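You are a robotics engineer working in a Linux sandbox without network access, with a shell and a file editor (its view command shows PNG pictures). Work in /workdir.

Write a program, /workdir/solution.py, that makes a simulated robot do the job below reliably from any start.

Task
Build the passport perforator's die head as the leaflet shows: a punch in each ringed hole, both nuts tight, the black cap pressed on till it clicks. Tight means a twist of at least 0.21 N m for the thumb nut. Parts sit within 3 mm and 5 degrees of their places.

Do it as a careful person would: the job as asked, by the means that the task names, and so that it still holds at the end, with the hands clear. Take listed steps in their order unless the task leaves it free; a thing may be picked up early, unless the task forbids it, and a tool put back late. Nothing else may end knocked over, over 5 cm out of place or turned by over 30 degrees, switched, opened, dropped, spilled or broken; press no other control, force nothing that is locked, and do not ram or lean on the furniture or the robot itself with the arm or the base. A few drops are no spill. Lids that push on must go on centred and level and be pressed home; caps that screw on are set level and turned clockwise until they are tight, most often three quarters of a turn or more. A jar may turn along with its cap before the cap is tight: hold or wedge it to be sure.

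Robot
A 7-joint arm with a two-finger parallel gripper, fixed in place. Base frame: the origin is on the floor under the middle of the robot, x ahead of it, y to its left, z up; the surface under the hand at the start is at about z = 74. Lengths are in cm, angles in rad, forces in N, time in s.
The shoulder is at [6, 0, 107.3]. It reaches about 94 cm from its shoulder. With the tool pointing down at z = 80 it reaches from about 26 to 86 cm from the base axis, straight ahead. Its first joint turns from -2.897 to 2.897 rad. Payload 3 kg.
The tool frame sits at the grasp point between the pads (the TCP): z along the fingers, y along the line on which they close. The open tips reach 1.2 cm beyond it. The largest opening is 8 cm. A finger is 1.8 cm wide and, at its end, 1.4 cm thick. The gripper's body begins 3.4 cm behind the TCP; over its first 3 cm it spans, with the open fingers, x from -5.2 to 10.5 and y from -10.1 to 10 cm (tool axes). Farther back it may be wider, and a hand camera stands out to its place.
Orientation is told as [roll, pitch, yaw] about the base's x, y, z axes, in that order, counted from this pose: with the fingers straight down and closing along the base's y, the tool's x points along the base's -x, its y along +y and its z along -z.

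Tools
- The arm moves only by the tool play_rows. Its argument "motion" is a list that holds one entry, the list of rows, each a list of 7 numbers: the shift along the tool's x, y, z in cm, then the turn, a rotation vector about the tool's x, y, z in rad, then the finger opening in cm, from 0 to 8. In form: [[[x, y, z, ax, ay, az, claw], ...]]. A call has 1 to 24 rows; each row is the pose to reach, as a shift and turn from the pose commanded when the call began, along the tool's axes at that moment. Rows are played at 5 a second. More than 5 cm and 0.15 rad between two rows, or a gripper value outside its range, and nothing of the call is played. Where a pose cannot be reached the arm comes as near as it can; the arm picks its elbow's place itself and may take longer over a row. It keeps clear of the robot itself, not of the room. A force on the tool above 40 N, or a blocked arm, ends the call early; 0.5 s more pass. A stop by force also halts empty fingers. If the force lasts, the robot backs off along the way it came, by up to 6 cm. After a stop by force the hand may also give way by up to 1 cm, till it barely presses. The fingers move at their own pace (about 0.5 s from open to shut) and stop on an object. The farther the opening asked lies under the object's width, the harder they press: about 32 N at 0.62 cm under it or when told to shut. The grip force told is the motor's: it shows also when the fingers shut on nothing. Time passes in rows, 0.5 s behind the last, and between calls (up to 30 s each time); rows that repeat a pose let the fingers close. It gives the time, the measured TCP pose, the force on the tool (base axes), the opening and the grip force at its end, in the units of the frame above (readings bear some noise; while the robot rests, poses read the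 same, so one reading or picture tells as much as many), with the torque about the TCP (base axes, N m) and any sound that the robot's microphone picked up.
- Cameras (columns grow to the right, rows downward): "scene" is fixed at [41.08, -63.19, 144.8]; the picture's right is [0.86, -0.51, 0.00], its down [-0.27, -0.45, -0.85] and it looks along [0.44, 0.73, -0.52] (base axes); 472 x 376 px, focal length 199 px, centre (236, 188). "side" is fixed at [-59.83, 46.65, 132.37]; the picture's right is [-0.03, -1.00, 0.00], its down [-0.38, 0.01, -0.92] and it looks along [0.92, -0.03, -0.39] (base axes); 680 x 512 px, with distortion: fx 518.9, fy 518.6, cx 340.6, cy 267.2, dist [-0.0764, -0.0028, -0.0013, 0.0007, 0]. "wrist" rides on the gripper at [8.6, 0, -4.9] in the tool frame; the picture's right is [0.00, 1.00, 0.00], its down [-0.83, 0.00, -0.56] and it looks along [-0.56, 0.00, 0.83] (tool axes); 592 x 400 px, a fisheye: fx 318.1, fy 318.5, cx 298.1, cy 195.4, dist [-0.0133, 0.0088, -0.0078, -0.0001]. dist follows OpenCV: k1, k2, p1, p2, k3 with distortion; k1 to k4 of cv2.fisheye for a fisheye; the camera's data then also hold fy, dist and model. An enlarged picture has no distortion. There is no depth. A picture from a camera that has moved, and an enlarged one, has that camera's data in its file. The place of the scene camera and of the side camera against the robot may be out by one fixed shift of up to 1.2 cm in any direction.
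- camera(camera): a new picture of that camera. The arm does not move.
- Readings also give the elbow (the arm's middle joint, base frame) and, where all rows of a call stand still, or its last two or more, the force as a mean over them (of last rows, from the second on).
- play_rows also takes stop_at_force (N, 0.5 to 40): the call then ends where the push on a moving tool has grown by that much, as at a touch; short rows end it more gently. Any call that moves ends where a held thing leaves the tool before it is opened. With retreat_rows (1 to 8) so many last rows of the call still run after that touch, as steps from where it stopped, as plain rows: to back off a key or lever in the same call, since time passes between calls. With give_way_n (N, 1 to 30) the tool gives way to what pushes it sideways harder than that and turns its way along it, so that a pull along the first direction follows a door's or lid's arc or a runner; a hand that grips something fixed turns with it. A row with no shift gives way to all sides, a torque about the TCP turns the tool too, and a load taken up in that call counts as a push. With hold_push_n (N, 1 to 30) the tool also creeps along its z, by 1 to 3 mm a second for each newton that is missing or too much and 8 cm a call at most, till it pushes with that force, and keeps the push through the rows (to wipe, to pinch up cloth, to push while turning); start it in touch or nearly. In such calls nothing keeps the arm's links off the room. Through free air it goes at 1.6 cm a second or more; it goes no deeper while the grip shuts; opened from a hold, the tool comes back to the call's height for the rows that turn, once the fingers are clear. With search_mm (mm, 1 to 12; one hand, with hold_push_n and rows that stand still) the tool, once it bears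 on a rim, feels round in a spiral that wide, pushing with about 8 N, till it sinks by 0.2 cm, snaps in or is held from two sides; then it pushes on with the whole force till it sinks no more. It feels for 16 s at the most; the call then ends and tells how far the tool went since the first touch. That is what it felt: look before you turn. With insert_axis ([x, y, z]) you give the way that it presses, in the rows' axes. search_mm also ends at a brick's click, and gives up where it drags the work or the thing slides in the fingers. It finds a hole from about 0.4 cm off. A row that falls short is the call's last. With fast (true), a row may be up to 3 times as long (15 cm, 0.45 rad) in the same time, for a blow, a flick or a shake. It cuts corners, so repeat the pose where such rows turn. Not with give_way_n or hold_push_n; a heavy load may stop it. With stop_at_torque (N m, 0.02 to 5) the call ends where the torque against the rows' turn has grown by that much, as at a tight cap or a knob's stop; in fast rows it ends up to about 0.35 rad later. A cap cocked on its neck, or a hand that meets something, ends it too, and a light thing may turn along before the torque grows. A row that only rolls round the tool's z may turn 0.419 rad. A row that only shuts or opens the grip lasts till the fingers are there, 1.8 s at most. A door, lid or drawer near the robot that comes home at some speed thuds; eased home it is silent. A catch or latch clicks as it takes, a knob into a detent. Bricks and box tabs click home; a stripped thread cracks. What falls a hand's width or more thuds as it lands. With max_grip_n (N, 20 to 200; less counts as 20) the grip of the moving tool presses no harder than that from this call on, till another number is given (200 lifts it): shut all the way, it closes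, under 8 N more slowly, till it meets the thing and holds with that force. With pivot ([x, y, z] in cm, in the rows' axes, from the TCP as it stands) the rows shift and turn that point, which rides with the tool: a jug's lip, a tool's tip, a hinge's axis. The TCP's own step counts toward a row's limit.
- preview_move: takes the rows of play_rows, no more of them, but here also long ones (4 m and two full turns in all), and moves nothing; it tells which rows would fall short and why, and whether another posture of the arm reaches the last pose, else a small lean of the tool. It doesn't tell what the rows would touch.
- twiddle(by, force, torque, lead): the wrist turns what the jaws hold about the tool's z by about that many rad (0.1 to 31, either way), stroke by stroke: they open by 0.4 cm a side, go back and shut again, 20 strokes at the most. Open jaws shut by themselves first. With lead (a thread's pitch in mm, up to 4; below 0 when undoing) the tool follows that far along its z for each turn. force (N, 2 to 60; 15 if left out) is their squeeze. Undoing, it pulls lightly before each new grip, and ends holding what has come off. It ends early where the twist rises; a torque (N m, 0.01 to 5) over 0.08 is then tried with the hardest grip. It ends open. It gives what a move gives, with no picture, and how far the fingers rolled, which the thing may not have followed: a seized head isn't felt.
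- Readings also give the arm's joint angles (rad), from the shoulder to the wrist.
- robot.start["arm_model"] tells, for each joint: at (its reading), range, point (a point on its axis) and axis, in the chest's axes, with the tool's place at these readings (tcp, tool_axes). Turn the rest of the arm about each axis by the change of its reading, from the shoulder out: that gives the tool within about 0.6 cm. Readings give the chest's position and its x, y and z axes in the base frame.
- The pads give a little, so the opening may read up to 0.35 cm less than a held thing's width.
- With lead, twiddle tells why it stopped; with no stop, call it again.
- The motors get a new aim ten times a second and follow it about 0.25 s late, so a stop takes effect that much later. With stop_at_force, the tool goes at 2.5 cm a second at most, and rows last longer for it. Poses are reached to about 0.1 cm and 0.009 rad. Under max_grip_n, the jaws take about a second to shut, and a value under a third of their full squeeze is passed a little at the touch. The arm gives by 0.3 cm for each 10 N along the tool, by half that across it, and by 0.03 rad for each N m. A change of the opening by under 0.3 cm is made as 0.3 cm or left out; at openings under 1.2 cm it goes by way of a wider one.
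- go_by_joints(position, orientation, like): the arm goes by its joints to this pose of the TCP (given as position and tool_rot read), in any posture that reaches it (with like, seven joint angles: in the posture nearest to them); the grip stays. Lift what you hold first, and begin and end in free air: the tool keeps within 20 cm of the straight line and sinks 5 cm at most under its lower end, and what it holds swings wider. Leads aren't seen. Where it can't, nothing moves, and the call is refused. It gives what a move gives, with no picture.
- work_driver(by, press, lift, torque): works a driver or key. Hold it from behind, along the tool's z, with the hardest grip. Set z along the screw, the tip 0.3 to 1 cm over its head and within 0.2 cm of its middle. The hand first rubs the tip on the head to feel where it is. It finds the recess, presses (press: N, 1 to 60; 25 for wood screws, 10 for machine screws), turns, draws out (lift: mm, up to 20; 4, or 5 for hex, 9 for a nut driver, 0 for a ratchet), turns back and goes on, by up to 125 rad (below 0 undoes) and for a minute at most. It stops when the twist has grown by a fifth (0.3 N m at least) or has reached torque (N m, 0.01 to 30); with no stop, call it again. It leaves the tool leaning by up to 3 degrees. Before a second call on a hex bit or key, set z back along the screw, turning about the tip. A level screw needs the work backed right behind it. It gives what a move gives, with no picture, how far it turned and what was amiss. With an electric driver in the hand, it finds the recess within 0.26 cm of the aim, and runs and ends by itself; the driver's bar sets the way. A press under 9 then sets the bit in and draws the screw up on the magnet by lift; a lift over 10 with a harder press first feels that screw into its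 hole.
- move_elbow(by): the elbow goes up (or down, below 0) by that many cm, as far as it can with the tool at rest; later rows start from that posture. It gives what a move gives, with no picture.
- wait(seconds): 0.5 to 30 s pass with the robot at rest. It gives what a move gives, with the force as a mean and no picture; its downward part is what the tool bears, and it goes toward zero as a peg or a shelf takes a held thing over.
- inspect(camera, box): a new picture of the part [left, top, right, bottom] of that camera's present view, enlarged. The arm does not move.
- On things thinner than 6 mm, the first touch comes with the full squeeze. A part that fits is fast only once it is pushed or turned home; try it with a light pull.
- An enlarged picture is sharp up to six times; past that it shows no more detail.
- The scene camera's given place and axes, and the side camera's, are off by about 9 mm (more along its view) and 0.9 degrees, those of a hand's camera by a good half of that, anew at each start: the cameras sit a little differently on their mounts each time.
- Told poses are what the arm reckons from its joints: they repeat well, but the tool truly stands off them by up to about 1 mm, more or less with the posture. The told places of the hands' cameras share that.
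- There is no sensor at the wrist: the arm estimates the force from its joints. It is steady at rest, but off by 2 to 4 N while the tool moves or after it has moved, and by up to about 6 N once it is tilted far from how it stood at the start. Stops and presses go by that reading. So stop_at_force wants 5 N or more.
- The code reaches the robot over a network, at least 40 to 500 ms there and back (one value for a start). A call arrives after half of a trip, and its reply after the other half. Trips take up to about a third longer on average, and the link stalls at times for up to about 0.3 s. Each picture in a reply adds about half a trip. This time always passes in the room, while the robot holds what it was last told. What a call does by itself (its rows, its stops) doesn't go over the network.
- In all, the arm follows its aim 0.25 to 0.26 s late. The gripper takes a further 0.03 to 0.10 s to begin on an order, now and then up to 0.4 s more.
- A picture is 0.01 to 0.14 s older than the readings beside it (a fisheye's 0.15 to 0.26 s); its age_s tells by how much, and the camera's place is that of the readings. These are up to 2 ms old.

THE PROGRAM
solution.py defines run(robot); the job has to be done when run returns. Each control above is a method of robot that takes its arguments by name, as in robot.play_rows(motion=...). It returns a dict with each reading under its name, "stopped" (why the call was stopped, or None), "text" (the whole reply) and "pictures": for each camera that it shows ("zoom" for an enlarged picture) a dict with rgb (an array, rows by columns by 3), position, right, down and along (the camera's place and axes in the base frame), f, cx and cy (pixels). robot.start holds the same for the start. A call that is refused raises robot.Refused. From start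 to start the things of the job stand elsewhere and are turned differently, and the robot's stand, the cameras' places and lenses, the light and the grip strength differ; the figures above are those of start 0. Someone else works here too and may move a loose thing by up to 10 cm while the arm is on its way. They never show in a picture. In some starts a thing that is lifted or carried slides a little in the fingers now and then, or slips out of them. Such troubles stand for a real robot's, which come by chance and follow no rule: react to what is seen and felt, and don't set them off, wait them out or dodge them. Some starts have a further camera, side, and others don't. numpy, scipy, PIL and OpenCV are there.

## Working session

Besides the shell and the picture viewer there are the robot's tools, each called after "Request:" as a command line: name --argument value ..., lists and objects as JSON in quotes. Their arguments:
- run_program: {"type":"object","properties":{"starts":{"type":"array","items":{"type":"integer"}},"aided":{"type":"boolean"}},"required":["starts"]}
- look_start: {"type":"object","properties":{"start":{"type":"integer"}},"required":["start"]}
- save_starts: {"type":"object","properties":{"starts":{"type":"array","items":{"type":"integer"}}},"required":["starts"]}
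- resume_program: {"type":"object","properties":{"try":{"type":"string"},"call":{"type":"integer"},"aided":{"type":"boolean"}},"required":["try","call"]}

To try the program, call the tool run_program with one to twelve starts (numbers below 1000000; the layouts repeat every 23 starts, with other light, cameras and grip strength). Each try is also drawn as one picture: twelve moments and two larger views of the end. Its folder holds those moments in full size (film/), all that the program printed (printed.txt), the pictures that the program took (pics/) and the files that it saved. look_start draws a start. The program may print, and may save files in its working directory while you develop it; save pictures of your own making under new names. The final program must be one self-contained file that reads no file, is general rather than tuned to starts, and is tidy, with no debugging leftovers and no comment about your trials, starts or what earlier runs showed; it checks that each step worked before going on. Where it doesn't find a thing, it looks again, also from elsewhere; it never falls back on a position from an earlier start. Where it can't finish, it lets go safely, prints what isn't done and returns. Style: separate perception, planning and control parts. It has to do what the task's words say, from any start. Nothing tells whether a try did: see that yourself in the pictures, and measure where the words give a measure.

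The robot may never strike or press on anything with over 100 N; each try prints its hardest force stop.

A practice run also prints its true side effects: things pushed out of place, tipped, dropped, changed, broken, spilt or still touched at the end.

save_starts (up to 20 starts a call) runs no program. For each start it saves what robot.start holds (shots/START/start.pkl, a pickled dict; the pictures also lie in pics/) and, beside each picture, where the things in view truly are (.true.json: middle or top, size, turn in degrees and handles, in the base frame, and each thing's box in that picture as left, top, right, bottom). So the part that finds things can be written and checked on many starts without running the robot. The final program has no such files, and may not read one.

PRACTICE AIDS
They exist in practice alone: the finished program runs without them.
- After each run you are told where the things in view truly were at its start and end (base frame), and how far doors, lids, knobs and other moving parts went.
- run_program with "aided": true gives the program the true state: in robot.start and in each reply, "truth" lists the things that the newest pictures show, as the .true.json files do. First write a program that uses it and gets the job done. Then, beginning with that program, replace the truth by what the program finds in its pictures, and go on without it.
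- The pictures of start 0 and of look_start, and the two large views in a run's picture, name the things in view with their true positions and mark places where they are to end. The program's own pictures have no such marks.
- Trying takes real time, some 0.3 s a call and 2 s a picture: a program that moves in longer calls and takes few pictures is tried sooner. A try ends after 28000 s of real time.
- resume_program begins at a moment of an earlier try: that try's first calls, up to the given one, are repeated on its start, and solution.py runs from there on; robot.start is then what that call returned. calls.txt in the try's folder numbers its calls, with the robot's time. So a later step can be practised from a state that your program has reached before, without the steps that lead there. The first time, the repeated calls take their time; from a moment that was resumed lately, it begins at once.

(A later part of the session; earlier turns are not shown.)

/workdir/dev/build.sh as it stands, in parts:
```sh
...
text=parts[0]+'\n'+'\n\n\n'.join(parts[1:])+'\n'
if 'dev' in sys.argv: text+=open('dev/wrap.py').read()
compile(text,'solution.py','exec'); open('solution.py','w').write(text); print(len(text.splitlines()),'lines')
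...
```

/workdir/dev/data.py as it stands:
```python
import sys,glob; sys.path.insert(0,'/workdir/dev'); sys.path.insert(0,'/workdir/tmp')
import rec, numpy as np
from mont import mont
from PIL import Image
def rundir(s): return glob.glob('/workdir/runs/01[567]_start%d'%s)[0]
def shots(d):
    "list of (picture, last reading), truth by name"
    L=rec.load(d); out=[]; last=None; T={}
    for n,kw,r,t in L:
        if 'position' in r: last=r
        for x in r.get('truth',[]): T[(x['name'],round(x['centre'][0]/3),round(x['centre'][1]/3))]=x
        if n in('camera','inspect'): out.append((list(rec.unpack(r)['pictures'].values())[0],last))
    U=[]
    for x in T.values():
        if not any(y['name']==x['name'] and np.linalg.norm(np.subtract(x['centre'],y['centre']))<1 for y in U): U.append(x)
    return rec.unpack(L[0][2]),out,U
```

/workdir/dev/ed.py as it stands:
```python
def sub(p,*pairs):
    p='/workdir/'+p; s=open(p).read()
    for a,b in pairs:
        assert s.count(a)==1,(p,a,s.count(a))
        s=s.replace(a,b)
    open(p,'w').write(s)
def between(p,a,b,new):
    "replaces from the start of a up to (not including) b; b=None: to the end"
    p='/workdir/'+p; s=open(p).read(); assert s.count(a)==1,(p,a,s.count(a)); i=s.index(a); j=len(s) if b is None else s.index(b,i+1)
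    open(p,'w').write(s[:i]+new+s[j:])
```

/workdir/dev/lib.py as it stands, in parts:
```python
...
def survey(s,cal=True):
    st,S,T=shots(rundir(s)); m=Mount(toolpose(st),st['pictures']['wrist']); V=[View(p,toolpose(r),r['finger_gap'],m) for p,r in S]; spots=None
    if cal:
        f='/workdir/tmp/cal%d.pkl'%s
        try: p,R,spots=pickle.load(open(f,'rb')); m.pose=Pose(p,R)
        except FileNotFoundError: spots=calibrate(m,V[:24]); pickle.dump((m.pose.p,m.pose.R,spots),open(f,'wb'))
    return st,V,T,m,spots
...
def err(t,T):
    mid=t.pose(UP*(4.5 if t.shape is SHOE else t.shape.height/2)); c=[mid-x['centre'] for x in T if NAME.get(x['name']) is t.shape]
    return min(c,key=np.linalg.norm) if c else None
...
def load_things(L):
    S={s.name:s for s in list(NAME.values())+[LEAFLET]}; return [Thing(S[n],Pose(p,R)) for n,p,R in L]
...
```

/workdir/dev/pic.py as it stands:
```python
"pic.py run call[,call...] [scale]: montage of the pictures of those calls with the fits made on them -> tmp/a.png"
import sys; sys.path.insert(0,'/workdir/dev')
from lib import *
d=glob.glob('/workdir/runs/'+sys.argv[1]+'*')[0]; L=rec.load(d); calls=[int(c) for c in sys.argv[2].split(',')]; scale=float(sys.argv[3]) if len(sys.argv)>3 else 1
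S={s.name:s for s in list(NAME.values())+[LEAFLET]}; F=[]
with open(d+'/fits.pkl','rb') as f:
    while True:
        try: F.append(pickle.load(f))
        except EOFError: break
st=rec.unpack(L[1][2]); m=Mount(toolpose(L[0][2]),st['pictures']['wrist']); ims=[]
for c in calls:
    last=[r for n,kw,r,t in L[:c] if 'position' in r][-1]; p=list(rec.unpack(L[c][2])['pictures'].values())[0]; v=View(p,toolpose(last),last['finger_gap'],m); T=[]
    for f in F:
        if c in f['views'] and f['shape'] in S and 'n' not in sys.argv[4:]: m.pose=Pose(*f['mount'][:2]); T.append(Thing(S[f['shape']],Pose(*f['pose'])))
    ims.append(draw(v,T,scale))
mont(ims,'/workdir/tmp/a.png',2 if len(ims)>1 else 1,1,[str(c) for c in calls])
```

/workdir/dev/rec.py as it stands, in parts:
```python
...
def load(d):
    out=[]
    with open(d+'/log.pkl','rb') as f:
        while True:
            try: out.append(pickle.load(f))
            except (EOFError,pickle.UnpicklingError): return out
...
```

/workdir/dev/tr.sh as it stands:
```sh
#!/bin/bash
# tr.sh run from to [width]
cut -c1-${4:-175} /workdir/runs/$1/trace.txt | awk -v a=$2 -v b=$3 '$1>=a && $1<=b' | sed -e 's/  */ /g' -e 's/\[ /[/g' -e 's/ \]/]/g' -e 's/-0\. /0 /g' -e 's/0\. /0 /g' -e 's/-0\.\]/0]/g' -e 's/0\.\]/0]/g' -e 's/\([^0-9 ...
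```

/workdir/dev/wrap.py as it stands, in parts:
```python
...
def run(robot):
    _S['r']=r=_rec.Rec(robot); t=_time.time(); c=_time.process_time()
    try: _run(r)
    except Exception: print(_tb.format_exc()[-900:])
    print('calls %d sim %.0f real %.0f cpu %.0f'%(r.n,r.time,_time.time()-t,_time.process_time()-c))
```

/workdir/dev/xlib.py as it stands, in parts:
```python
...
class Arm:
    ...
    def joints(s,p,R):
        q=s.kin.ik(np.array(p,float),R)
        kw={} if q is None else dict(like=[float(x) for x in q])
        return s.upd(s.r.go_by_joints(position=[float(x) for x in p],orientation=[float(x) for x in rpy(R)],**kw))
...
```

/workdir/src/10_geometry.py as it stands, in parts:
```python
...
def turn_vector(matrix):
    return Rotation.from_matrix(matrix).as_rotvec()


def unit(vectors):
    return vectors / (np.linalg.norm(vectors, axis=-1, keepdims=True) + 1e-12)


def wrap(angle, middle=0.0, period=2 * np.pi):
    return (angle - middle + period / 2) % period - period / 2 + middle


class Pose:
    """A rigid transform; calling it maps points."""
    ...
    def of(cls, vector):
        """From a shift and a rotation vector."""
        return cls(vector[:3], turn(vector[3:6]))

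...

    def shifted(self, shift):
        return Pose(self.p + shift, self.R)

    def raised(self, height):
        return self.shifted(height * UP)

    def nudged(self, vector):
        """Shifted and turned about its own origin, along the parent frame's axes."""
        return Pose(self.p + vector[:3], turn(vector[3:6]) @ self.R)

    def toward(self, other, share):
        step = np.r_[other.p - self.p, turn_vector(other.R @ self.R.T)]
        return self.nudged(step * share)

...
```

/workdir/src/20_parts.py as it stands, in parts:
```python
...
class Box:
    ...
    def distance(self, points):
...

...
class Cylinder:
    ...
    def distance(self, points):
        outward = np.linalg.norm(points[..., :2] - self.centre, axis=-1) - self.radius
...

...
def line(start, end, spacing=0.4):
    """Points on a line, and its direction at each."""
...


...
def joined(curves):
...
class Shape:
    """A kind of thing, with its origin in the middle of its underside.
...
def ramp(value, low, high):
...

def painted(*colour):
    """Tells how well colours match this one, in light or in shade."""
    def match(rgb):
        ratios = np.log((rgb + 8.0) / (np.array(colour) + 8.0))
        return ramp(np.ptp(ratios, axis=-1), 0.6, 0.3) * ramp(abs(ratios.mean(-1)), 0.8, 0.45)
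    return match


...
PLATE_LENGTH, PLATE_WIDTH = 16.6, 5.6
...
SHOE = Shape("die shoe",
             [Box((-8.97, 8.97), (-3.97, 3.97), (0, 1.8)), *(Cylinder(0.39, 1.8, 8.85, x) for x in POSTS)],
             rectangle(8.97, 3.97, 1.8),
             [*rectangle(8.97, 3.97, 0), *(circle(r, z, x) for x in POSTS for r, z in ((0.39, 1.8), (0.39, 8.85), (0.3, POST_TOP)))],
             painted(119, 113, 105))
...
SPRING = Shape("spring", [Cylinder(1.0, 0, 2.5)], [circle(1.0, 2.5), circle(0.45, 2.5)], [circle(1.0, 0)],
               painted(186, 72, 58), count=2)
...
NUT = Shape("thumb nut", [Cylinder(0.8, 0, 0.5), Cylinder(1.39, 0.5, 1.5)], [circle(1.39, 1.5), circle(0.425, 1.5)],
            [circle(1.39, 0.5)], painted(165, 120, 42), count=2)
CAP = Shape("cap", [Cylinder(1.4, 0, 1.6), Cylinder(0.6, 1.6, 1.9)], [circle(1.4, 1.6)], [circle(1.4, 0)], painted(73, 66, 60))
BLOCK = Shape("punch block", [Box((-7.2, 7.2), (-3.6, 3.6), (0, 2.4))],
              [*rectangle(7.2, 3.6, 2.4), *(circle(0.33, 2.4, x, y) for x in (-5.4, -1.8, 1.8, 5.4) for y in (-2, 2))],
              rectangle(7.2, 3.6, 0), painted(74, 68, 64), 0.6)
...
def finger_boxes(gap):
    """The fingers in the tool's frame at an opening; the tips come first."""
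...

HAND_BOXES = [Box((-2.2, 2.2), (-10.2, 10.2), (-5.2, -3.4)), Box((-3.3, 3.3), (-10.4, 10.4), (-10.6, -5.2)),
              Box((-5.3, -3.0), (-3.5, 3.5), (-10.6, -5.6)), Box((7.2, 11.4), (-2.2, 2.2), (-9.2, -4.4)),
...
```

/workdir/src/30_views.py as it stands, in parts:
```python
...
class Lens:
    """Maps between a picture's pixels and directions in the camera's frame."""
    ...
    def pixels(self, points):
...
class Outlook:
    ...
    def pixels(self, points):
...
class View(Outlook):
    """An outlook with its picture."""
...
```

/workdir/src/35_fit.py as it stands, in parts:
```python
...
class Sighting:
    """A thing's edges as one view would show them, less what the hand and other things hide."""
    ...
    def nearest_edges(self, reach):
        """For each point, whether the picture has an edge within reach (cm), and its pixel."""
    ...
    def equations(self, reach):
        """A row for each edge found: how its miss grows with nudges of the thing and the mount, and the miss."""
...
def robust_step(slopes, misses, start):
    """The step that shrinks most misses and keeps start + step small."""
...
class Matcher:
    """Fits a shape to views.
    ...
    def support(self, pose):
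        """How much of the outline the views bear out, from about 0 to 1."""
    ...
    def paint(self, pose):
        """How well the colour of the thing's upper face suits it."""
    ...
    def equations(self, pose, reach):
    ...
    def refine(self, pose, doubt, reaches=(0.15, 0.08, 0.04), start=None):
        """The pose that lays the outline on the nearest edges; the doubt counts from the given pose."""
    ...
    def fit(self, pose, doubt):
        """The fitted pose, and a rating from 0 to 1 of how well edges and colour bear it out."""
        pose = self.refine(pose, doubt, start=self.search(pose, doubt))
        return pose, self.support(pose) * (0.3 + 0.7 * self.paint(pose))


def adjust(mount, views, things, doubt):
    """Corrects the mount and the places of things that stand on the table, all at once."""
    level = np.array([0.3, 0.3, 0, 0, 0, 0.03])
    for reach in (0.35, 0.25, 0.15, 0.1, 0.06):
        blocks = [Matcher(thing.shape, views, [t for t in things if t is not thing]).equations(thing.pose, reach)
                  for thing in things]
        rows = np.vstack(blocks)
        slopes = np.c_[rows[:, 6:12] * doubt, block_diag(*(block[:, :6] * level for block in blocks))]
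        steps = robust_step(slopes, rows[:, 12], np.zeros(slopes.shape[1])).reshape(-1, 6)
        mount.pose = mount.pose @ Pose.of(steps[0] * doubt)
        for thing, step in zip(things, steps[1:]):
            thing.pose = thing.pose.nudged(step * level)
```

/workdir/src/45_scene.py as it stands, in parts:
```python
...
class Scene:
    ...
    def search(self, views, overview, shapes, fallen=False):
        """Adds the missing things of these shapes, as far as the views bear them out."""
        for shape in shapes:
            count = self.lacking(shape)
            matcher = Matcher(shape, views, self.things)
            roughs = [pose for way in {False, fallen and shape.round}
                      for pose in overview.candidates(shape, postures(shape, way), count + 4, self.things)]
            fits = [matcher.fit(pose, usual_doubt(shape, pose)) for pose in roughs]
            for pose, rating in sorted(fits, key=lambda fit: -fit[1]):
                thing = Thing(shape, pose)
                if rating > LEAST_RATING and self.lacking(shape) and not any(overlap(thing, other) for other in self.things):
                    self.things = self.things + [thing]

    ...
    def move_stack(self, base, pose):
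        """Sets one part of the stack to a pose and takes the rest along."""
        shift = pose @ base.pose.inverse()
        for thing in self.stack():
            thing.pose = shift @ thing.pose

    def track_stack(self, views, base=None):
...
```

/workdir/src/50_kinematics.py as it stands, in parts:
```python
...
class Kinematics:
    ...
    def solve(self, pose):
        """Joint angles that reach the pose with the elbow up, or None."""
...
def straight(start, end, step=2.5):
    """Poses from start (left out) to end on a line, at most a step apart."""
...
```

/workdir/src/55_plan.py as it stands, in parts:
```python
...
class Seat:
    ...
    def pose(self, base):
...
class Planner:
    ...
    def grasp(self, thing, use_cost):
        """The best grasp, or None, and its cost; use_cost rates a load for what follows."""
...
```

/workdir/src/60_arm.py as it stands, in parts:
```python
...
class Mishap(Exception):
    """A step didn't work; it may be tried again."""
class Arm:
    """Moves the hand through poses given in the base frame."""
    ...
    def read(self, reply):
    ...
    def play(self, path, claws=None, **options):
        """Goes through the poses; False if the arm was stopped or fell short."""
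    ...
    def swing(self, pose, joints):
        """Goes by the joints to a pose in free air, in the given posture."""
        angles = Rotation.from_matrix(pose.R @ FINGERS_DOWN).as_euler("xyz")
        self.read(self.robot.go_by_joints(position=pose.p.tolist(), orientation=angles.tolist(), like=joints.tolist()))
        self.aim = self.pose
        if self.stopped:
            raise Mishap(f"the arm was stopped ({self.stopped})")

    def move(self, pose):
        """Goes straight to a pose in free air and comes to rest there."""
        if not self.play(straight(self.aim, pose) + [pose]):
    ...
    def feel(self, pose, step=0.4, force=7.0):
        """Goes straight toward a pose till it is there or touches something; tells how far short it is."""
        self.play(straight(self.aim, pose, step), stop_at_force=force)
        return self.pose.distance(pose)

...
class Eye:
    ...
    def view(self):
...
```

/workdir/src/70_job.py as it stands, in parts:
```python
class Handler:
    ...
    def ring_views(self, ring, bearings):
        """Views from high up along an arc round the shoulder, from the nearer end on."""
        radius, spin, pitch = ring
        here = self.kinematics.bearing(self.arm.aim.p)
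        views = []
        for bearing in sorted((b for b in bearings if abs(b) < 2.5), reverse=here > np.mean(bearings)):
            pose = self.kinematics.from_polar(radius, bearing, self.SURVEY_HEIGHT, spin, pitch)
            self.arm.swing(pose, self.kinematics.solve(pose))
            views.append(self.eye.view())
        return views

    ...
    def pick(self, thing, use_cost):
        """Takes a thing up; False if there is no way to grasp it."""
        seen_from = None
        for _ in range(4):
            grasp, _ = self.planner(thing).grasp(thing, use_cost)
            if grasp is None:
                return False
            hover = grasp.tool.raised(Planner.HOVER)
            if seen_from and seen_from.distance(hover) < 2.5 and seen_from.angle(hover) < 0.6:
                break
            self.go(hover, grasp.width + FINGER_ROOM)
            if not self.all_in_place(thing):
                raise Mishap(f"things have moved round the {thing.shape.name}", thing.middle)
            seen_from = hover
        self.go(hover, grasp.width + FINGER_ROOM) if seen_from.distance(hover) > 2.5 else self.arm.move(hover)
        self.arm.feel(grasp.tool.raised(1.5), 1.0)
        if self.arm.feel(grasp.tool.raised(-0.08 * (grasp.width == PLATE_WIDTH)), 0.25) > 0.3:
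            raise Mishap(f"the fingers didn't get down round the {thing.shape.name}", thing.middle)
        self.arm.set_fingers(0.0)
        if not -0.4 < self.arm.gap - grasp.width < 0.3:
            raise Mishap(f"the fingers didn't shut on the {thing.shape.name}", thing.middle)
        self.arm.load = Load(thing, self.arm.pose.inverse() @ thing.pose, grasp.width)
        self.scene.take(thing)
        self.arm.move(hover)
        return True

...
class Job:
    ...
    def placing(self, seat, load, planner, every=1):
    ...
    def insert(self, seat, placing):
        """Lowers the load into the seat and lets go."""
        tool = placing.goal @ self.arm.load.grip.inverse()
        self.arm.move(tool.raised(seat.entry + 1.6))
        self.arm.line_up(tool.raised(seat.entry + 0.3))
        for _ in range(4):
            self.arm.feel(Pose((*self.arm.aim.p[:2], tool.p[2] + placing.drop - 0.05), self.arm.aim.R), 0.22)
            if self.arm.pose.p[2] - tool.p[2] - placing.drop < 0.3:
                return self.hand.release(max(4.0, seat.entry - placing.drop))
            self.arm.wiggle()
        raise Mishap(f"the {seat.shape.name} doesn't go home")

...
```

```bash
cd /workdir && export OMP_NUM_THREADS=1 OPENBLAS_NUM_THREADS=1 && cat > tmp/t17.py <<'E'
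import sys; sys.path.insert(0,'/workdir/dev')
from lib import *
D=pickle.load(open('tmp/f1.pkl','rb'))|pickle.load(open('tmp/f2.pkl','rb'))
def curves(P,gap):
    a,a2,b,c,y1,y2=P; C=[]
    for s in(-1,1):
        g=gap/2
        C+=[line((a,s*(g+.1),b),(a,s*(g+y1),b),.1),line((a,s*(g+y1),c),(a,s*(g+y1),b),.1),line((a,s*(g+y1),c),(-a2,s*(g+y1),c),.1),line((-a2,s*(g+.1),c),(-a2,s*(g+y1),c),.1),line((a,s*(g+y2),c+.1),(a,s*(g+y2),b-.2),.1)]
    return joined(C)
class Fake(Sighting):
    def __init__(s,view,pts,ways):
        s.view,s.pose,s.points=view,Pose(),pts; s.pixels=view.pixels(pts); s.along=unit(view.pixels(pts+.01*ways)-s.pixels); s.across=np.c_[-s.along[:,1],s.along[:,0]]; s.scale=30
views={}
for s,(Ap,AR,Bp,BR,med,gap,pic) in D.items():
    class M: pass
    m=M(); m.pose=Pose(Bp,BR); m.lens=Lens(pic); views[s]=View(pic,Pose(),gap,m)
P=np.array([.8,.8,1.0,-.6,.85,1.3]); n0=None
def pts(P,gap):
    a,a2,b,c,y1,y2=P; C=[]; u=np.linspace(.1,.9,9)[:,None]
    for s in(-1,1):
        g=gap/2
        for A,B in(((a,g,b),(a,g+y1,b)),((a,g+y1,c),(a,g+y1,b)),((a,g+y1,c),(-a2,g+y1,c)),((-a2,g,c),(-a2,g+y1,c)),((a,g+y2,c),(a,g+y2,b-.1))):
            A,B=np.array(A)*[1,s,1],np.array(B)*[1,s,1]; C.append((A+u*(B-A),np.tile(unit(B-A),(9,1))))
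    return joined(C)
for reach in(.25,.15,.1,.08):
    obs={}
    for s,v in views.items():
        F=Fake(v,*pts(P,v.gap)); f,e=F.nearest_edges(reach); obs[s]=(f,e,F.across)
    def res(x):
        P=x[:6].copy(); P[1]=P[0]; out=[]
        for k,(s,v) in enumerate(views.items()):
            f,e,ac=obs[s]; d=x[6+3*k:9+3*k]; out.append((((v.pixels(pts(P,v.gap)[0]-d)-e)*ac).sum(1))*f)
        return np.r_[np.concatenate(out),x[6:]/.1*.3]
    r=least_squares(res,np.r_[P,np.zeros(3*len(views))],loss='cauchy',f_scale=.5,max_nfev=15); P=r.x[:6]; P[1]=P[0]
    print(reach,P,np.median(abs(r.fun[:-69])))
d=r.x[6:].reshape(-1,3); print(np.c_[list(views),d]); print(d.mean(0),d.std(0))
print(np.median(r.fun[:-69].reshape(23,10,9),axis=(0,2)))
A=np.array([D[s][0]-D[s][2] for s in views])-d; print('A',A.mean(0),A.std(0))
E
python tmp/t17.py
```

```text
0.25 [ 0.959  0.959  0.932 -0.487  0.919  1.41 ] 0.1784094547027315
0.15 [ 0.957  0.957  0.933 -0.488  0.918  1.415] 0.16206837328394375
0.1 [ 0.957  0.957  0.931 -0.489  0.918  1.415] 0.16034193456432144
0.08 [ 0.958  0.958  0.931 -0.489  0.918  1.415] 0.16157374385698767
[[ 0.    -0.009  0.032  0.005]
 [ 1.     0.     0.032 -0.026]
 [ 2.     0.005  0.024 -0.002]
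 [ 3.    -0.001  0.018  0.036]
 [ 4.    -0.012  0.034 -0.012]
 [ 5.     0.063  0.016 -0.012]
 [ 6.    -0.012  0.015  0.014]
 [ 7.    -0.015  0.006  0.023]
 [ 8.     0.001  0.03  -0.045]
 [ 9.    -0.004  0.011 -0.013]
 [10.    -0.018  0.08  -0.004]
 [11.     0.     0.012  0.012]
 [12.     0.003  0.092 -0.034]
 [13.    -0.019  0.05   0.029]
 [14.    -0.033  0.025  0.06 ]
 [15.     0.011  0.025 -0.022]
 [16.    -0.002  0.04   0.014]
 [17.     0.007  0.032  0.038]
 [18.     0.01   0.042 -0.031]
 [19.     0.004  0.041  0.036]
 [20.     0.005  0.036 -0.043]
 [21.     0.011  0.045  0.019]
 [22.    -0.03   0.004 -0.038]]
[-0.001  0.032  0.   ] [0.018 0.021 0.029]
[ 0.023 -0.01   0.097 -0.146  0.08   0.004 -0.048  0.027 -0.177  0.074]
A [-0.06   0.084 -0.041] [0.036 0.039 0.05 ]
```

```bash
cd /workdir && export OMP_NUM_THREADS=1 OPENBLAS_NUM_THREADS=1 && python - <<'E'
import sys; sys.path.insert(0,'dev')
from ed import *
sub('src/20_parts.py',('''HAND_BOXES = [''','''def finger_fronts(gap):
    """The edges that the finger tips turn to the camera, in the tool's frame."""
    ends = [((0.1, 0.93), (0.85, 0.93)), ((0.92, -0.4), (0.92, 0.85)), ((1.415, -0.4), (1.415, 0.7))]
    edges = [line(*((0.958, side * (gap / 2 + y), z) for y, z in pair), 0.12) for pair in ends for side in (-1, 1)]
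    return Shape("fingers", finger_boxes(gap)[:2], edges)


HAND_BOXES = ['''))
between('src/35_fit.py','def adjust(',None,'''def adjust(mount, views, things, doubt):
    """Corrects the mount, by the fingers and by things that stand on the table, and the things' places with it."""
    level = np.array([0.3, 0.3, 0, 0, 0, 0.03])
    fingers = finger_fronts(views[0].gap)
    for reach in (0.35, 0.25, 0.15, 0.1, 0.06):
        blocks = [Matcher(thing.shape, views, [t for t in things if t is not thing]).equations(thing.pose, reach)
                  for thing in things]
        on_hand = np.vstack([Sighting(view, fingers, view.tool, []).equations(min(reach, 0.2)) for view in views[::2]])
        rows = np.vstack(blocks + [on_hand])
        slopes = np.c_[rows[:, 6:12] * doubt, block_diag(*(block[:, :6] * level for block in blocks), on_hand[:, :0])]
        steps = robust_step(slopes, rows[:, 12], np.zeros(slopes.shape[1])).reshape(-1, 6)
        mount.pose = mount.pose @ Pose.of(steps[0] * doubt)
        for thing, step in zip(things, steps[1:]):
            thing.pose = thing.pose.nudged(step * level)
''')
E
cat > tmp/t18.py <<'E'
import sys; sys.path.insert(0,'/workdir/dev')
from lib import *
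cv2.setNumThreads(1)
D=pickle.load(open('tmp/f1.pkl','rb'))|pickle.load(open('tmp/f2.pkl','rb'))
for s in map(int,sys.argv[1:]):
    st,V,T,m,spots=survey(s); cal=m.pose; K=load_things(pickle.load(open('/workdir/tmp/scene%d.pkl'%s,'rb'))[0]); V=V[:24]
    th=[t for t in K if t.shape in(SHOE,BLOCK,SPRING,CAP)]
    adjust(m,V,th,np.array([.3,.3,.3,.005,.005,.005])); B=Pose(*D[s][2:4])
    print(s,'cal-B',cal.p-B.p,'C-B',m.pose.p-B.p,turn_vector(m.pose.R@B.R.T),'err',np.mean([err(t,T) for t in th if err(t,T) is not None],0),flush=True)
E
python tmp/t18.py 0 1 2 3 4 5 6 7 8 9 10 > tmp/o1 & python tmp/t18.py 11 12 13 14 15 16 17 18 19 20 21 22 > tmp/o2; wait; cat tmp/o1 tmp/o2
```

```text
0 cal-B [-0.102  0.099 -0.07 ] C-B [-0.003  0.041  0.018] [ 0.001 -0.001  0.   ] err [-0.065  0.021  0.033]
1 cal-B [ 0.032  0.105 -0.392] C-B [ 0.001  0.046 -0.036] [0.001 0.    0.   ] err [0.071 0.044 0.033]
2 cal-B [-0.061  0.037  0.155] C-B [0.009 0.03  0.006] [ 0.001 -0.     0.   ] err [-0.003 -0.001  0.033]
3 cal-B [-0.031  0.002 -0.064] C-B [0.005 0.025 0.033] [ 0. -0.  0.] err [-0.033 -0.001  0.03 ]
4 cal-B [-0.109  0.066  0.259] C-B [-0.015  0.05  -0.007] [0.001 0.    0.001] err [0.01 0.07 0.03]
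5 cal-B [ 0.078 -0.005 -0.159] C-B [0.059 0.033 0.01 ] [ 0.    -0.001  0.001] err [ 0.056 -0.02   0.03 ]
6 cal-B [-0.067  0.125 -0.085] C-B [-0.021  0.027 -0.021] [-0.     0.001  0.001] err [-0.123 -0.087  0.033]
7 cal-B [-0.043  0.01  -0.141] C-B [-0.01   0.016  0.016] [-0.    -0.     0.001] err [-0.083  0.024  0.037]
8 cal-B [-0.107  0.063  0.048] C-B [-0.008  0.041 -0.044] [0.001 0.001 0.   ] err [0.024 0.009 0.033]
9 cal-B [-0.242  0.081  0.331] C-B [-0.007  0.024 -0.017] [0.    0.    0.001] err [ 0.151 -0.115  0.033]
10 cal-B [-0.298  0.196  0.21 ] C-B [-0.021  0.111 -0.027] [0.003 0.001 0.001] err [ 0.011 -0.207  0.037]
11 cal-B [ 0.022 -0.056 -0.117] C-B [-0.004  0.014  0.032] [ 0. -0. -0.] err [0.025 0.034 0.037]
12 cal-B [-0.144  0.166 -0.022] C-B [-0.013  0.115 -0.044] [0.002 0.001 0.001] err [ 0.011 -0.018  0.033]
13 cal-B [-0.151  0.126  0.127] C-B [-0.007  0.065  0.007] [ 0.001 -0.     0.001] err [0.043 0.048 0.033]
14 cal-B [-0.11   0.032  0.282] C-B [-0.017  0.042  0.021] [ 0.001 -0.     0.001] err [0.063 0.118 0.033]
15 cal-B [-0.128  0.027  0.369] C-B [ 0.004  0.029 -0.025] [-0.  0.  0.] err [0.051 0.055 0.033]
16 cal-B [-0.207  0.09   0.283] C-B [0.001 0.047 0.01 ] [ 0.001 -0.     0.   ] err [-0.002  0.031  0.037]
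17 cal-B [-0.103  0.044  0.286] C-B [0.019 0.037 0.033] [ 0.001 -0.001  0.   ] err [ 0.092 -0.004  0.033]
18 cal-B [-0.045  0.166 -0.163] C-B [ 0.007  0.058 -0.027] [0.001 0.    0.001] err [ 0.03  -0.012  0.033]
19 cal-B [-0.13   0.065  0.102] C-B [0.007 0.053 0.038] [ 0.001 -0.001  0.   ] err [ 0.023 -0.013  0.03 ]
20 cal-B [-0.24   0.037  0.464] C-B [-0.006  0.055 -0.039] [0.001 0.001 0.001] err [ 0.086 -0.031  0.033]
21 cal-B [-0.14   0.025  0.054] C-B [0.015 0.055 0.009] [ 0.001 -0.     0.   ] err [-0.065  0.011  0.033]
22 cal-B [-0.054 -0.042 -0.183] C-B [-0.038  0.003 -0.042] [ 0.     0.001 -0.   ] err [0.048 0.163 0.03 ]
```

```bash
cd /workdir && export OMP_NUM_THREADS=1 OPENBLAS_NUM_THREADS=1 && python - <<'E'
import sys; sys.path.insert(0,'dev')
from ed import *
sub('src/20_parts.py',('''def painted(*colour):
    """Tells how well colours match this one, in light or in shade."""''','''def painted(*colour, gloss=0.0):
    """Tells how well colours match this one, in light or in shade; a glossy one varies more in brightness."""'''),
 ('ramp(abs(ratios.mean(-1)), 0.8, 0.45)','ramp(abs(ratios.mean(-1)) - gloss, 0.8, 0.45)'),('painted(165, 120, 42)','painted(150, 108, 36, gloss=0.45)'))
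sub('src/35_fit.py',('''        """The fitted pose, and a rating from 0 to 1 of how well edges and colour bear it out."""
        pose = self.refine(pose, doubt, start=self.search(pose, doubt))
        return pose, self.support(pose) * (0.3 + 0.7 * self.paint(pose))''','''        """The fitted pose and its support."""
        pose = self.refine(pose, doubt, start=self.search(pose, doubt))
        return pose, self.support(pose)'''))
sub('src/45_scene.py',('''            for pose, rating in sorted(fits, key=lambda fit: -fit[1]):''','''            fits = [(pose, support * (0.3 + 0.7 * matcher.paint(pose))) for pose, support in fits]
            for pose, rating in sorted(fits, key=lambda fit: -fit[1]):'''),
 ('''            thing.pose = shift @ thing.pose
''','''            thing.pose = (shift @ thing.pose).squared()
'''))
sub('src/10_geometry.py',('''    def shifted(self''','''    def squared(self):
        """With the rounding errors taken out of its axes."""
        return Pose(self.p, Rotation.from_matrix(self.R).as_matrix())

    def shifted(self'''))
sub('src/60_arm.py',('''in the given posture."""''','''in the given posture; False if there is no way."""'''),
('''        self.read(self.robot.go_by_joints(position=pose.p.tolist(), orientation=angles.tolist(), like=joints.tolist()))
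''','''        try:
            self.read(self.robot.go_by_joints(position=pose.p.tolist(), orientation=angles.tolist(), like=joints.tolist()))
        except self.robot.Refused:
            return False
'''),('''            raise Mishap(f"the arm was stopped ({self.stopped})")

    def move''','''            raise Mishap(f"the arm was stopped ({self.stopped})")
        return True

    def move'''),
('''        """Goes straight toward a pose till it is there or touches something; tells how far short it is."""
        self.play(straight(self.aim, pose, step), stop_at_force=force)
''','''        """Goes straight toward a pose, slowly at last, till it is there or touches something; tells how far short it is."""
        near = pose.toward(self.aim, min(1, 0.45 / (pose.distance(self.aim) + 1e-6)))
        self.play(straight(self.aim, near, step) + straight(near, pose, min(step, 0.12)), stop_at_force=force)
'''))
sub('src/70_job.py',('''            self.arm.swing(pose, self.kinematics.solve(pose))
            views.append(self.eye.view())''','''            if self.arm.swing(pose, self.kinematics.solve(pose)):
                views.append(self.eye.view())'''),
('''        self.arm.feel(grasp.tool.raised(1.5), 1.0)
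        if self.arm.feel(grasp.tool.raised(-0.08 * (grasp.width == PLATE_WIDTH)), 0.25) > 0.3:''','''        if self.arm.feel(grasp.tool.raised(-0.05 * (grasp.width == PLATE_WIDTH)), 0.5) > 0.3:'''),
('tool.p[2] + placing.drop - 0.05), self.arm.aim.R), 0.22)','tool.p[2] + max(placing.drop, 0.05)), self.arm.aim.R), 0.25)'))
sub('dev/wrap.py',("_time.process_time()-c))","_time.process_time()-c),'MB',__import__('resource').getrusage(0).ru_maxrss//1024)"))
E
dev/build.sh dev
```

```text
1834 lines
```

Request:
run_program --starts '[2,4,5,17,18,19,20,13]' --aided true

```text
start 2: the program ran to its end; ended at 799 s after 402 calls; force stops 0; side effects: none; picture: runs/021_start2/film.png
truly, at the start (base frame, cm): die shoe middle [49.7, 37.4, 78.5], turned -148.0 degrees; die plate middle [20.8, 47.3, 75.1], turned 93.0 degrees; punch holder middle [28.5, 57.5, 75.9], turned -37.0 degrees; backing plate middle [33.7, 64.6, 76.2], turned -37.0 degrees; die punch middle [75.8, 7.2, 75.9], turned -135.0 degrees; die punch middle [49.2, 53.8, 75.9], turned -109.0 degrees; die punch middle [41.3, 43.8, 75.9], turned -17.0 degrees; die punch middle [40.1, 21.2, 75.9], turned -48.0 degrees; die punch middle [78.4, 10.0, 75.9], turned 118.0 degrees; die punch middle [68.9, 33.6, 75.9], turned 27.0 degrees; die punch middle [52.8, 26.2, 75.9], turned -167.0 degrees; die punch middle [61.4, 21.6, 75.9], turned -57.0 degrees; urethane spring middle [58.2, 18.6, 75.2], turned 159.0 degrees; urethane spring middle [52.2, 14.0, 75.2], turned 127.0 degrees; thumb nut middle [58.5, 32.7, 74.7], turned 180.0 degrees; thumb nut middle [65.4, 14.9, 74.7], turned 119.0 degrees
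truly, at the end (base frame, cm): die shoe middle [49.7, 37.4, 78.5], turned -147.0 degrees; die plate middle [49.6, 37.4, 76.1], turned 33.0 degrees; punch holder middle [49.7, 37.4, 79.4], turned -147.0 degrees; backing plate middle [49.7, 37.3, 81.7], turned -148.0 degrees; die punch middle [48.0, 36.2, 79.0], turned -64.0 degrees; die punch middle [50.6, 35.9, 79.0], turned -102.0 degrees; die punch middle [51.5, 38.6, 79.0], turned -103.0 degrees; die punch middle [52.2, 41.2, 79.0], turned -49.0 degrees; die punch middle [47.1, 33.6, 79.0], turned -137.0 degrees; die punch middle [45.2, 36.6, 79.0], turned 61.0 degrees; die punch middle [54.2, 38.2, 79.0], turned -131.0 degrees; die punch middle [48.7, 38.9, 79.0], turned -11.0 degrees; urethane spring middle [43.8, 33.6, 77.6], turned -168.0 degrees; urethane spring middle [55.6, 41.2, 77.6], turned 150.0 degrees; thumb nut middle [43.8, 33.6, 82.2], turned 117.0 degrees; thumb nut middle [55.6, 41.1, 82.2], turned 150.0 degrees
The die head is built.
calls 402 sim 799 real 1596 cpu 107 MB 215

start 4: the program ran to its end; ended at 909 s after 423 calls; force stops 1, the hardest at 47 N; side effects: none; picture: runs/021_start4/film.png
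truly, at the start (base frame, cm): die shoe middle [46.4, 43.6, 78.5], turned 132.0 degrees; die plate middle [37.4, 31.6, 74.3], turned -94.0 degrees; punch holder middle [25.0, 58.4, 75.9], turned -69.0 degrees; backing plate middle [34.8, 66.5, 76.2], turned -49.0 degrees; die punch middle [28.9, 39.8, 75.9], turned -110.0 degrees; die punch middle [82.9, 18.5, 75.9], turned -69.0 degrees; die punch middle [81.6, 25.4, 75.9], turned -25.0 degrees; die punch middle [71.0, 20.3, 75.9], turned -31.0 degrees; die punch middle [55.5, 28.5, 75.9], turned 171.0 degrees; die punch middle [62.4, 46.0, 75.9], turned -141.0 degrees; die punch middle [74.0, 23.7, 75.9], turned -95.0 degrees; urethane spring middle [52.8, 52.1, 75.2], turned 154.0 degrees; urethane spring middle [54.3, 48.1, 75.2], turned -136.0 degrees; thumb nut middle [56.1, 22.3, 74.7], turned 130.0 degrees; thumb nut middle [53.0, 11.0, 74.7], turned 82.0 degrees; strike cap middle [49.4, 16.6, 74.9], turned 28.0 degrees
truly, at the end (base frame, cm): die shoe middle [46.4, 43.5, 78.5], turned 132.0 degrees; die plate middle [46.4, 43.5, 76.1], turned -48.0 degrees; punch holder middle [46.3, 43.5, 79.4], turned -48.0 degrees; backing plate middle [46.4, 43.5, 81.7], turned -48.0 degrees; thumb nut middle [51.1, 38.3, 82.2], turned -62.0 degrees; thumb nut middle [41.6, 48.7, 82.2], turned -165.0 degrees; strike cap middle [46.4, 43.5, 82.4], turned 50.0 degrees; leaflet middle [64.3, 64.3, 87.3], turned -45.0 degrees; punch block middle [67.2, 31.8, 75.2], turned -45.0 degrees; die plate rest middle [29.7, 61.2, 74.7], turned -38.0 degrees
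179 M: the fingers didn't get down round the punch
340 M: the arm was stopped (the force on the tool passed its limit at 47 N (t
The die head is built.
calls 423 sim 908 real 1819 cpu 110 MB 206

start 5: the program ran to its end; ended at 745 s after 402 calls; force stops 0; side effects: none; picture: runs/021_start5/film.png
truly, at the start (base frame, cm): die shoe middle [57.0, 34.5, 78.5], turned -39.0 degrees; die plate middle [27.0, 37.7, 74.3], turned -54.0 degrees; punch holder middle [43.3, 75.6, 74.5], turned 25.0 degrees; backing plate middle [53.5, 55.2, 75.8], turned -44.0 degrees; die punch middle [65.3, 25.3, 75.9], turned -45.0 degrees; die punch middle [43.7, 36.0, 75.9], turned 123.0 degrees; die punch middle [69.1, 34.2, 75.9], turned -99.0 degrees; die punch middle [73.8, -1.9, 75.9], turned -34.0 degrees; die punch middle [53.3, 15.5, 75.9], turned 147.0 degrees; die punch middle [58.9, 19.0, 75.9], turned 171.0 degrees; die punch middle [65.1, 39.8, 75.9], turned 37.0 degrees; die punch middle [49.8, 24.3, 75.9], turned 128.0 degrees; urethane spring middle [55.3, 9.4, 75.2], turned 76.0 degrees; urethane spring middle [83.5, 27.1, 75.2], turned -58.0 degrees; thumb nut middle [65.3, 15.4, 74.7], turned -135.0 degrees; thumb nut middle [75.9, 9.3, 74.7], turned 81.0 degrees
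truly, at the end (base frame, cm): die shoe middle [56.9, 34.5, 78.5], turned -39.0 degrees; die plate middle [56.9, 34.5, 76.1], turned -39.0 degrees; punch holder middle [56.9, 34.4, 79.4], turned -39.0 degrees; backing plate middle [56.9, 34.5, 81.7], turned -39.0 degrees; die punch middle [52.5, 35.7, 79.0], turned -101.0 degrees; die punch middle [61.3, 33.2, 79.0], turned 178.0 degrees; die punch middle [58.0, 35.8, 79.0], turned -137.0 degrees; die punch middle [54.8, 38.5, 79.0], turned 42.0 degrees; urethane spring middle [51.5, 38.9, 77.6], turned 106.0 degrees; urethane spring middle [62.4, 30.0, 77.6], turned -48.0 degrees; thumb nut middle [51.5, 38.9, 82.2], turned -96.0 degrees; thumb nut middle [62.3, 30.1, 82.2], turned -43.0 degrees; strike cap middle [56.9, 34.5, 82.4], turned 99.0 degrees; leaflet middle [74.9, 53.7, 87.3], turned -45.0 degrees; punch block middle [77.8, 21.2, 75.2], turned -45.0 degrees; die plate rest middle [37.1, 54.1, 74.7], turned -45.0 degrees
The die head is built.
calls 402 sim 745 real 1485 cpu 108 MB 215

start 17: the program ran to its end; ended at 867 s after 457 calls; force stops 0; side effects: none; picture: runs/021_start17/film.png
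truly, at the start (base frame, cm): die shoe middle [34.9, 51.7, 78.5], turned -46.0 degrees; die plate middle [10.0, 56.7, 75.1], turned 22.0 degrees; punch holder middle [20.0, 44.8, 74.5], turned 57.0 degrees; backing plate middle [1.8, 76.5, 75.9], turned -39.0 degrees; die punch middle [61.7, 28.2, 75.9], turned -37.0 degrees; die punch middle [40.2, 56.5, 75.9], turned 32.0 degrees; die punch middle [59.0, 46.0, 75.9], turned 59.0 degrees; die punch middle [21.4, 69.1, 75.9], turned -48.0 degrees; die punch middle [55.0, 24.3, 75.9], turned -157.0 degrees; die punch middle [73.8, 35.8, 75.9], turned -83.0 degrees; die punch middle [50.5, 26.0, 75.9], turned -79.0 degrees; die punch middle [40.6, 39.7, 75.9], turned -8.0 degrees; urethane spring middle [43.0, 20.0, 75.2], turned 11.0 degrees; urethane spring middle [44.1, 29.8, 75.2], turned -125.0 degrees; thumb nut middle [31.6, 31.5, 74.7], turned 24.0 degrees; thumb nut middle [28.9, 40.7, 74.7], turned -88.0 degrees
truly, at the end (base frame, cm): die shoe middle [35.0, 51.7, 78.5], turned -46.0 degrees; die plate middle [34.9, 51.7, 76.1], turned -47.0 degrees; punch holder middle [34.9, 51.7, 79.4], turned 134.0 degrees; backing plate middle [35.0, 51.7, 81.7], turned -46.0 degrees; die punch middle [33.7, 50.6, 79.0], turned 161.0 degrees; die punch middle [36.3, 53.0, 79.0], turned -90.0 degrees; die punch middle [36.3, 50.2, 79.0], turned -92.0 degrees; die punch middle [36.5, 47.5, 79.0], turned -146.0 degrees; die punch middle [33.5, 53.2, 79.0], turned 78.0 degrees; die punch middle [39.1, 49.9, 79.0], turned 136.0 degrees; die punch middle [30.7, 53.6, 79.0], turned -39.0 degrees; die punch middle [33.3, 56.0, 79.0], turned 48.0 degrees; urethane spring middle [30.1, 56.8, 77.6], turned 55.0 degrees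; urethane spring middle [39.8, 46.7, 77.6], turned -114.0 degrees; thumb nut middle [30.1, 56.7, 82.3], turned 106.0 degrees; thumb nut middle [39.8, 46.6, 82.2], turned -148.0 degrees
81 M: things have moved round the die plate
The die head is built.
calls 457 sim 866 real 1748 cpu 156 MB 213

start 18: the program ran to its end; ended at 917 s after 421 calls; force stops 0; side effects: none; picture: runs/021_start18/film.png
truly, at the start (base frame, cm): die shoe middle [58.8, 45.3, 78.5], turned 131.0 degrees; die plate middle [20.3, 50.7, 74.6], turned 80.0 degrees; punch holder middle [31.3, 62.9, 75.9], turned -56.0 degrees; backing plate middle [44.2, 75.5, 75.1], turned 77.0 degrees; die punch middle [55.1, 29.6, 75.9], turned 142.0 degrees; die punch middle [82.0, 2.0, 75.9], turned -6.0 degrees; die punch middle [82.2, 14.5, 75.9], turned -142.0 degrees; die punch middle [48.8, 33.9, 75.9], turned 85.0 degrees; die punch middle [66.8, 23.4, 75.9], turned -152.0 degrees; die punch middle [87.0, 19.3, 75.9], turned 171.0 degrees; die punch middle [52.7, 34.9, 75.9], turned 139.0 degrees; die punch middle [62.5, 17.4, 75.9], turned 42.0 degrees; urethane spring middle [42.7, 46.9, 75.2], turned -91.0 degrees; urethane spring middle [48.6, 28.4, 75.2], turned 25.0 degrees; thumb nut middle [50.9, 16.2, 74.7], turned -89.0 degrees; thumb nut middle [74.3, 8.9, 74.7], turned -150.0 degrees
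truly, at the end (base frame, cm): die shoe middle [58.8, 45.2, 78.5], turned 131.0 degrees; die plate middle [58.7, 45.2, 76.1], turned 131.0 degrees; punch holder middle [58.7, 45.3, 79.4], turned -49.0 degrees; backing plate middle [58.8, 45.2, 81.7], turned -49.0 degrees; die punch middle [57.3, 49.6, 79.0], turned -164.0 degrees; die punch middle [60.1, 43.7, 79.0], turned 105.0 degrees; die punch middle [60.2, 40.9, 79.0], turned -85.0 degrees; die punch middle [54.6, 47.2, 79.0], turned 101.0 degrees; die punch middle [60.1, 46.4, 79.0], turned 87.0 degrees; die punch middle [62.9, 43.3, 79.0], turned -112.0 degrees; die punch middle [57.4, 46.8, 79.0], turned 177.0 degrees; die punch middle [57.3, 44.1, 79.0], turned 124.0 degrees; urethane spring middle [63.4, 39.9, 77.6], turned -117.0 degrees; urethane spring middle [54.2, 50.5, 77.6], turned 42.0 degrees; thumb nut middle [54.2, 50.5, 82.2], turned 10.0 degrees; thumb nut middle [63.3, 39.9, 82.2], turned 52.0 degrees
135 M: the arm was stopped (stopped in row 4: the held thing left the tool; t
The die head is built.
calls 421 sim 917 real 1823 cpu 115 MB 213

start 19: the program ran to its end; ended at 975 s after 453 calls; force stops 1, the hardest at 40 N; side effects: none; picture: runs/021_start19/film.png
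truly, at the start (base frame, cm): die shoe middle [44.7, 42.5, 78.5], turned -144.0 degrees; die plate middle [28.0, 46.2, 74.3], turned 35.0 degrees; punch holder middle [30.8, 67.7, 75.9], turned -41.0 degrees; backing plate middle [29.6, 80.6, 75.9], turned 138.0 degrees; die punch middle [33.4, 28.4, 75.9], turned 63.0 degrees; die punch middle [56.1, 12.4, 75.9], turned 10.0 degrees; die punch middle [82.9, 11.1, 75.9], turned 1.0 degrees; die punch middle [76.0, 33.5, 75.9], turned -94.0 degrees; die punch middle [76.0, 17.8, 75.9], turned 174.0 degrees; die punch middle [62.9, 35.2, 75.9], turned 96.0 degrees; die punch middle [46.8, 28.7, 75.9], turned -31.0 degrees; die punch middle [56.7, 36.6, 75.9], turned -18.0 degrees; urethane spring middle [50.7, 56.7, 75.2], turned -46.0 degrees; urethane spring middle [50.6, 31.2, 75.2], turned -10.0 degrees; thumb nut middle [66.8, 11.7, 74.7], turned -70.0 degrees; thumb nut middle [59.0, 29.5, 74.7], turned -22.0 degrees
truly, at the end (base frame, cm): die shoe middle [44.7, 42.4, 78.5], turned -144.0 degrees; die plate middle [44.7, 42.4, 76.1], turned 36.0 degrees; punch holder middle [44.7, 42.3, 79.4], turned -144.0 degrees; backing plate middle [44.8, 42.4, 81.7], turned 36.0 degrees; urethane spring middle [39.1, 38.3, 77.6], turned -46.0 degrees; urethane spring middle [50.4, 46.5, 77.6], turned 15.0 degrees; thumb nut middle [39.1, 38.3, 82.2], turned -101.0 degrees; thumb nut middle [50.4, 46.5, 82.2], turned -46.0 degrees; strike cap middle [83.0, 33.2, 74.9], turned -129.0 degrees; drive gear middle [-23.7, -57.6, 74.6], turned 135.0 degrees
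233 M: the arm was stopped (stopped in row 4: the held thing left the tool; t
346 M: the arm was stopped (the force on the tool passed its limit at 40 N (t
409 M: things have moved round the cap
422 M: things have moved round the cap
433 M: the arm doesn't get there
439 M: things have moved round the cap
450 M: the arm doesn't get there
452 M: the arm was stopped (out of reach)
Stopped, as the arm was stopped (out of reach). Not done: seat a cap, press the cap home.
The hand isn't clear, as the arm was stopped (out of reach).
calls 453 sim 975 real 1998 cpu 128 MB 214

start 20: the program ran to its end; ended at 939 s after 421 calls; force stops 0; side effects: none; picture: runs/021_start20/film.png
truly, at the start (base frame, cm): die shoe middle [47.9, 44.0, 78.5], turned 143.0 degrees; die plate middle [23.9, 37.4, 74.3], turned -33.0 degrees; punch holder middle [33.2, 57.1, 75.9], turned -11.0 degrees; backing plate middle [44.7, 31.1, 74.8], turned 140.0 degrees; die punch middle [35.6, 20.4, 75.9], turned 54.0 degrees; die punch middle [80.7, 16.7, 75.9], turned -169.0 degrees; die punch middle [48.4, 18.3, 75.9], turned 118.0 degrees; die punch middle [60.6, 6.9, 75.9], turned 75.0 degrees; die punch middle [62.4, 12.6, 75.9], turned -137.0 degrees; die punch middle [65.4, 33.8, 75.9], turned 174.0 degrees; die punch middle [64.4, 8.3, 75.9], turned -88.0 degrees; die punch middle [73.3, 9.7, 75.9], turned -131.0 degrees; urethane spring middle [39.3, 22.4, 75.2], turned -23.0 degrees; urethane spring middle [53.6, 6.2, 75.2], turned 103.0 degrees; thumb nut middle [53.5, 22.6, 74.7], turned -59.0 degrees; thumb nut middle [92.4, 14.4, 74.7], turned 136.0 degrees
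truly, at the end (base frame, cm): die shoe middle [47.9, 44.0, 78.5], turned 143.0 degrees; die plate middle [47.9, 44.0, 76.1], turned -37.0 degrees; punch holder middle [47.9, 44.1, 79.4], turned -37.0 degrees; backing plate middle [47.9, 44.0, 81.7], turned 143.0 degrees; die punch middle [43.4, 45.1, 79.0], turned -166.0 degrees; die punch middle [52.3, 42.9, 79.0], turned 28.0 degrees; die punch middle [45.6, 48.0, 79.0], turned -121.0 degrees; die punch middle [46.1, 45.4, 79.0], turned -41.0 degrees; die punch middle [46.8, 42.6, 79.0], turned -89.0 degrees; die punch middle [50.1, 40.1, 79.0], turned 38.0 degrees; die punch middle [49.0, 45.5, 79.0], turned 156.0 degrees; die punch middle [49.5, 42.8, 79.0], turned -160.0 degrees; urethane spring middle [42.2, 48.3, 77.6], turned 1.0 degrees; urethane spring middle [53.4, 39.8, 77.6], turned 136.0 degrees; thumb nut middle [42.3, 48.2, 82.2], turned 51.0 degrees; thumb nut middle [53.4, 39.8, 82.2], turned 36.0 degrees
133 M: the punch doesn't go home
The die head is built.
calls 421 sim 939 real 1987 cpu 107 MB 215

start 13: the program ran to its end; ended at 917 s after 413 calls; force stops 1, the hardest at 40 N; side effects: none; picture: runs/021_start13/film.png
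truly, at the start (base frame, cm): die shoe middle [33.4, 52.5, 78.5], turned 140.0 degrees; die plate middle [-0.6, 60.8, 75.3], turned 27.0 degrees; punch holder middle [13.7, 45.5, 74.5], turned 38.0 degrees; backing plate middle [11.9, 82.9, 76.2], turned 125.0 degrees; die punch middle [17.4, 40.4, 75.9], turned 142.0 degrees; die punch middle [24.6, 46.0, 75.9], turned 114.0 degrees; die punch middle [21.5, 35.0, 75.9], turned -69.0 degrees; die punch middle [66.2, 26.8, 75.9], turned 115.0 degrees; die punch middle [39.5, 41.2, 75.9], turned -65.0 degrees; die punch middle [58.4, 20.6, 75.9], turned -92.0 degrees; die punch middle [45.9, 17.1, 75.9], turned -160.0 degrees; die punch middle [41.0, 11.3, 75.9], turned 166.0 degrees; urethane spring middle [36.3, 38.4, 75.2], turned -157.0 degrees; urethane spring middle [62.8, 39.7, 75.2], turned -72.0 degrees; thumb nut middle [56.6, 16.3, 74.7], turned 61.0 degrees; thumb nut middle [53.4, 10.9, 74.7], turned -169.0 degrees
truly, at the end (base frame, cm): die shoe middle [33.3, 52.6, 78.5], turned 140.0 degrees; die plate middle [33.2, 52.6, 76.1], turned -40.0 degrees; punch holder middle [33.2, 52.6, 79.4], turned -40.0 degrees; backing plate middle [33.3, 52.6, 81.7], turned 140.0 degrees; die punch middle [34.8, 51.3, 79.0], turned 26.0 degrees; die punch middle [32.1, 51.2, 79.0], turned 43.0 degrees; die punch middle [35.3, 48.5, 79.0], turned -102.0 degrees; die punch middle [28.9, 53.9, 79.0], turned 74.0 degrees; die punch middle [31.6, 53.9, 79.0], turned -132.0 degrees; die punch middle [31.2, 56.7, 79.0], turned -108.0 degrees; die punch middle [34.4, 54.0, 79.0], turned 118.0 degrees; die punch middle [37.6, 51.3, 79.0], turned 69.0 degrees; urethane spring middle [28.0, 57.1, 77.6], turned -153.0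 degrees; urethane spring middle [38.7, 48.1, 77.6], turned -60.0 degrees; thumb nut middle [38.6, 48.1, 82.2], turned -53.0 degrees; thumb nut middle [27.9, 57.1, 82.2], turned -36.0 degrees
57 M: the die plate doesn't go home
The die head is built.
calls 413 sim 917 real 1758 cpu 113 MB 200
```

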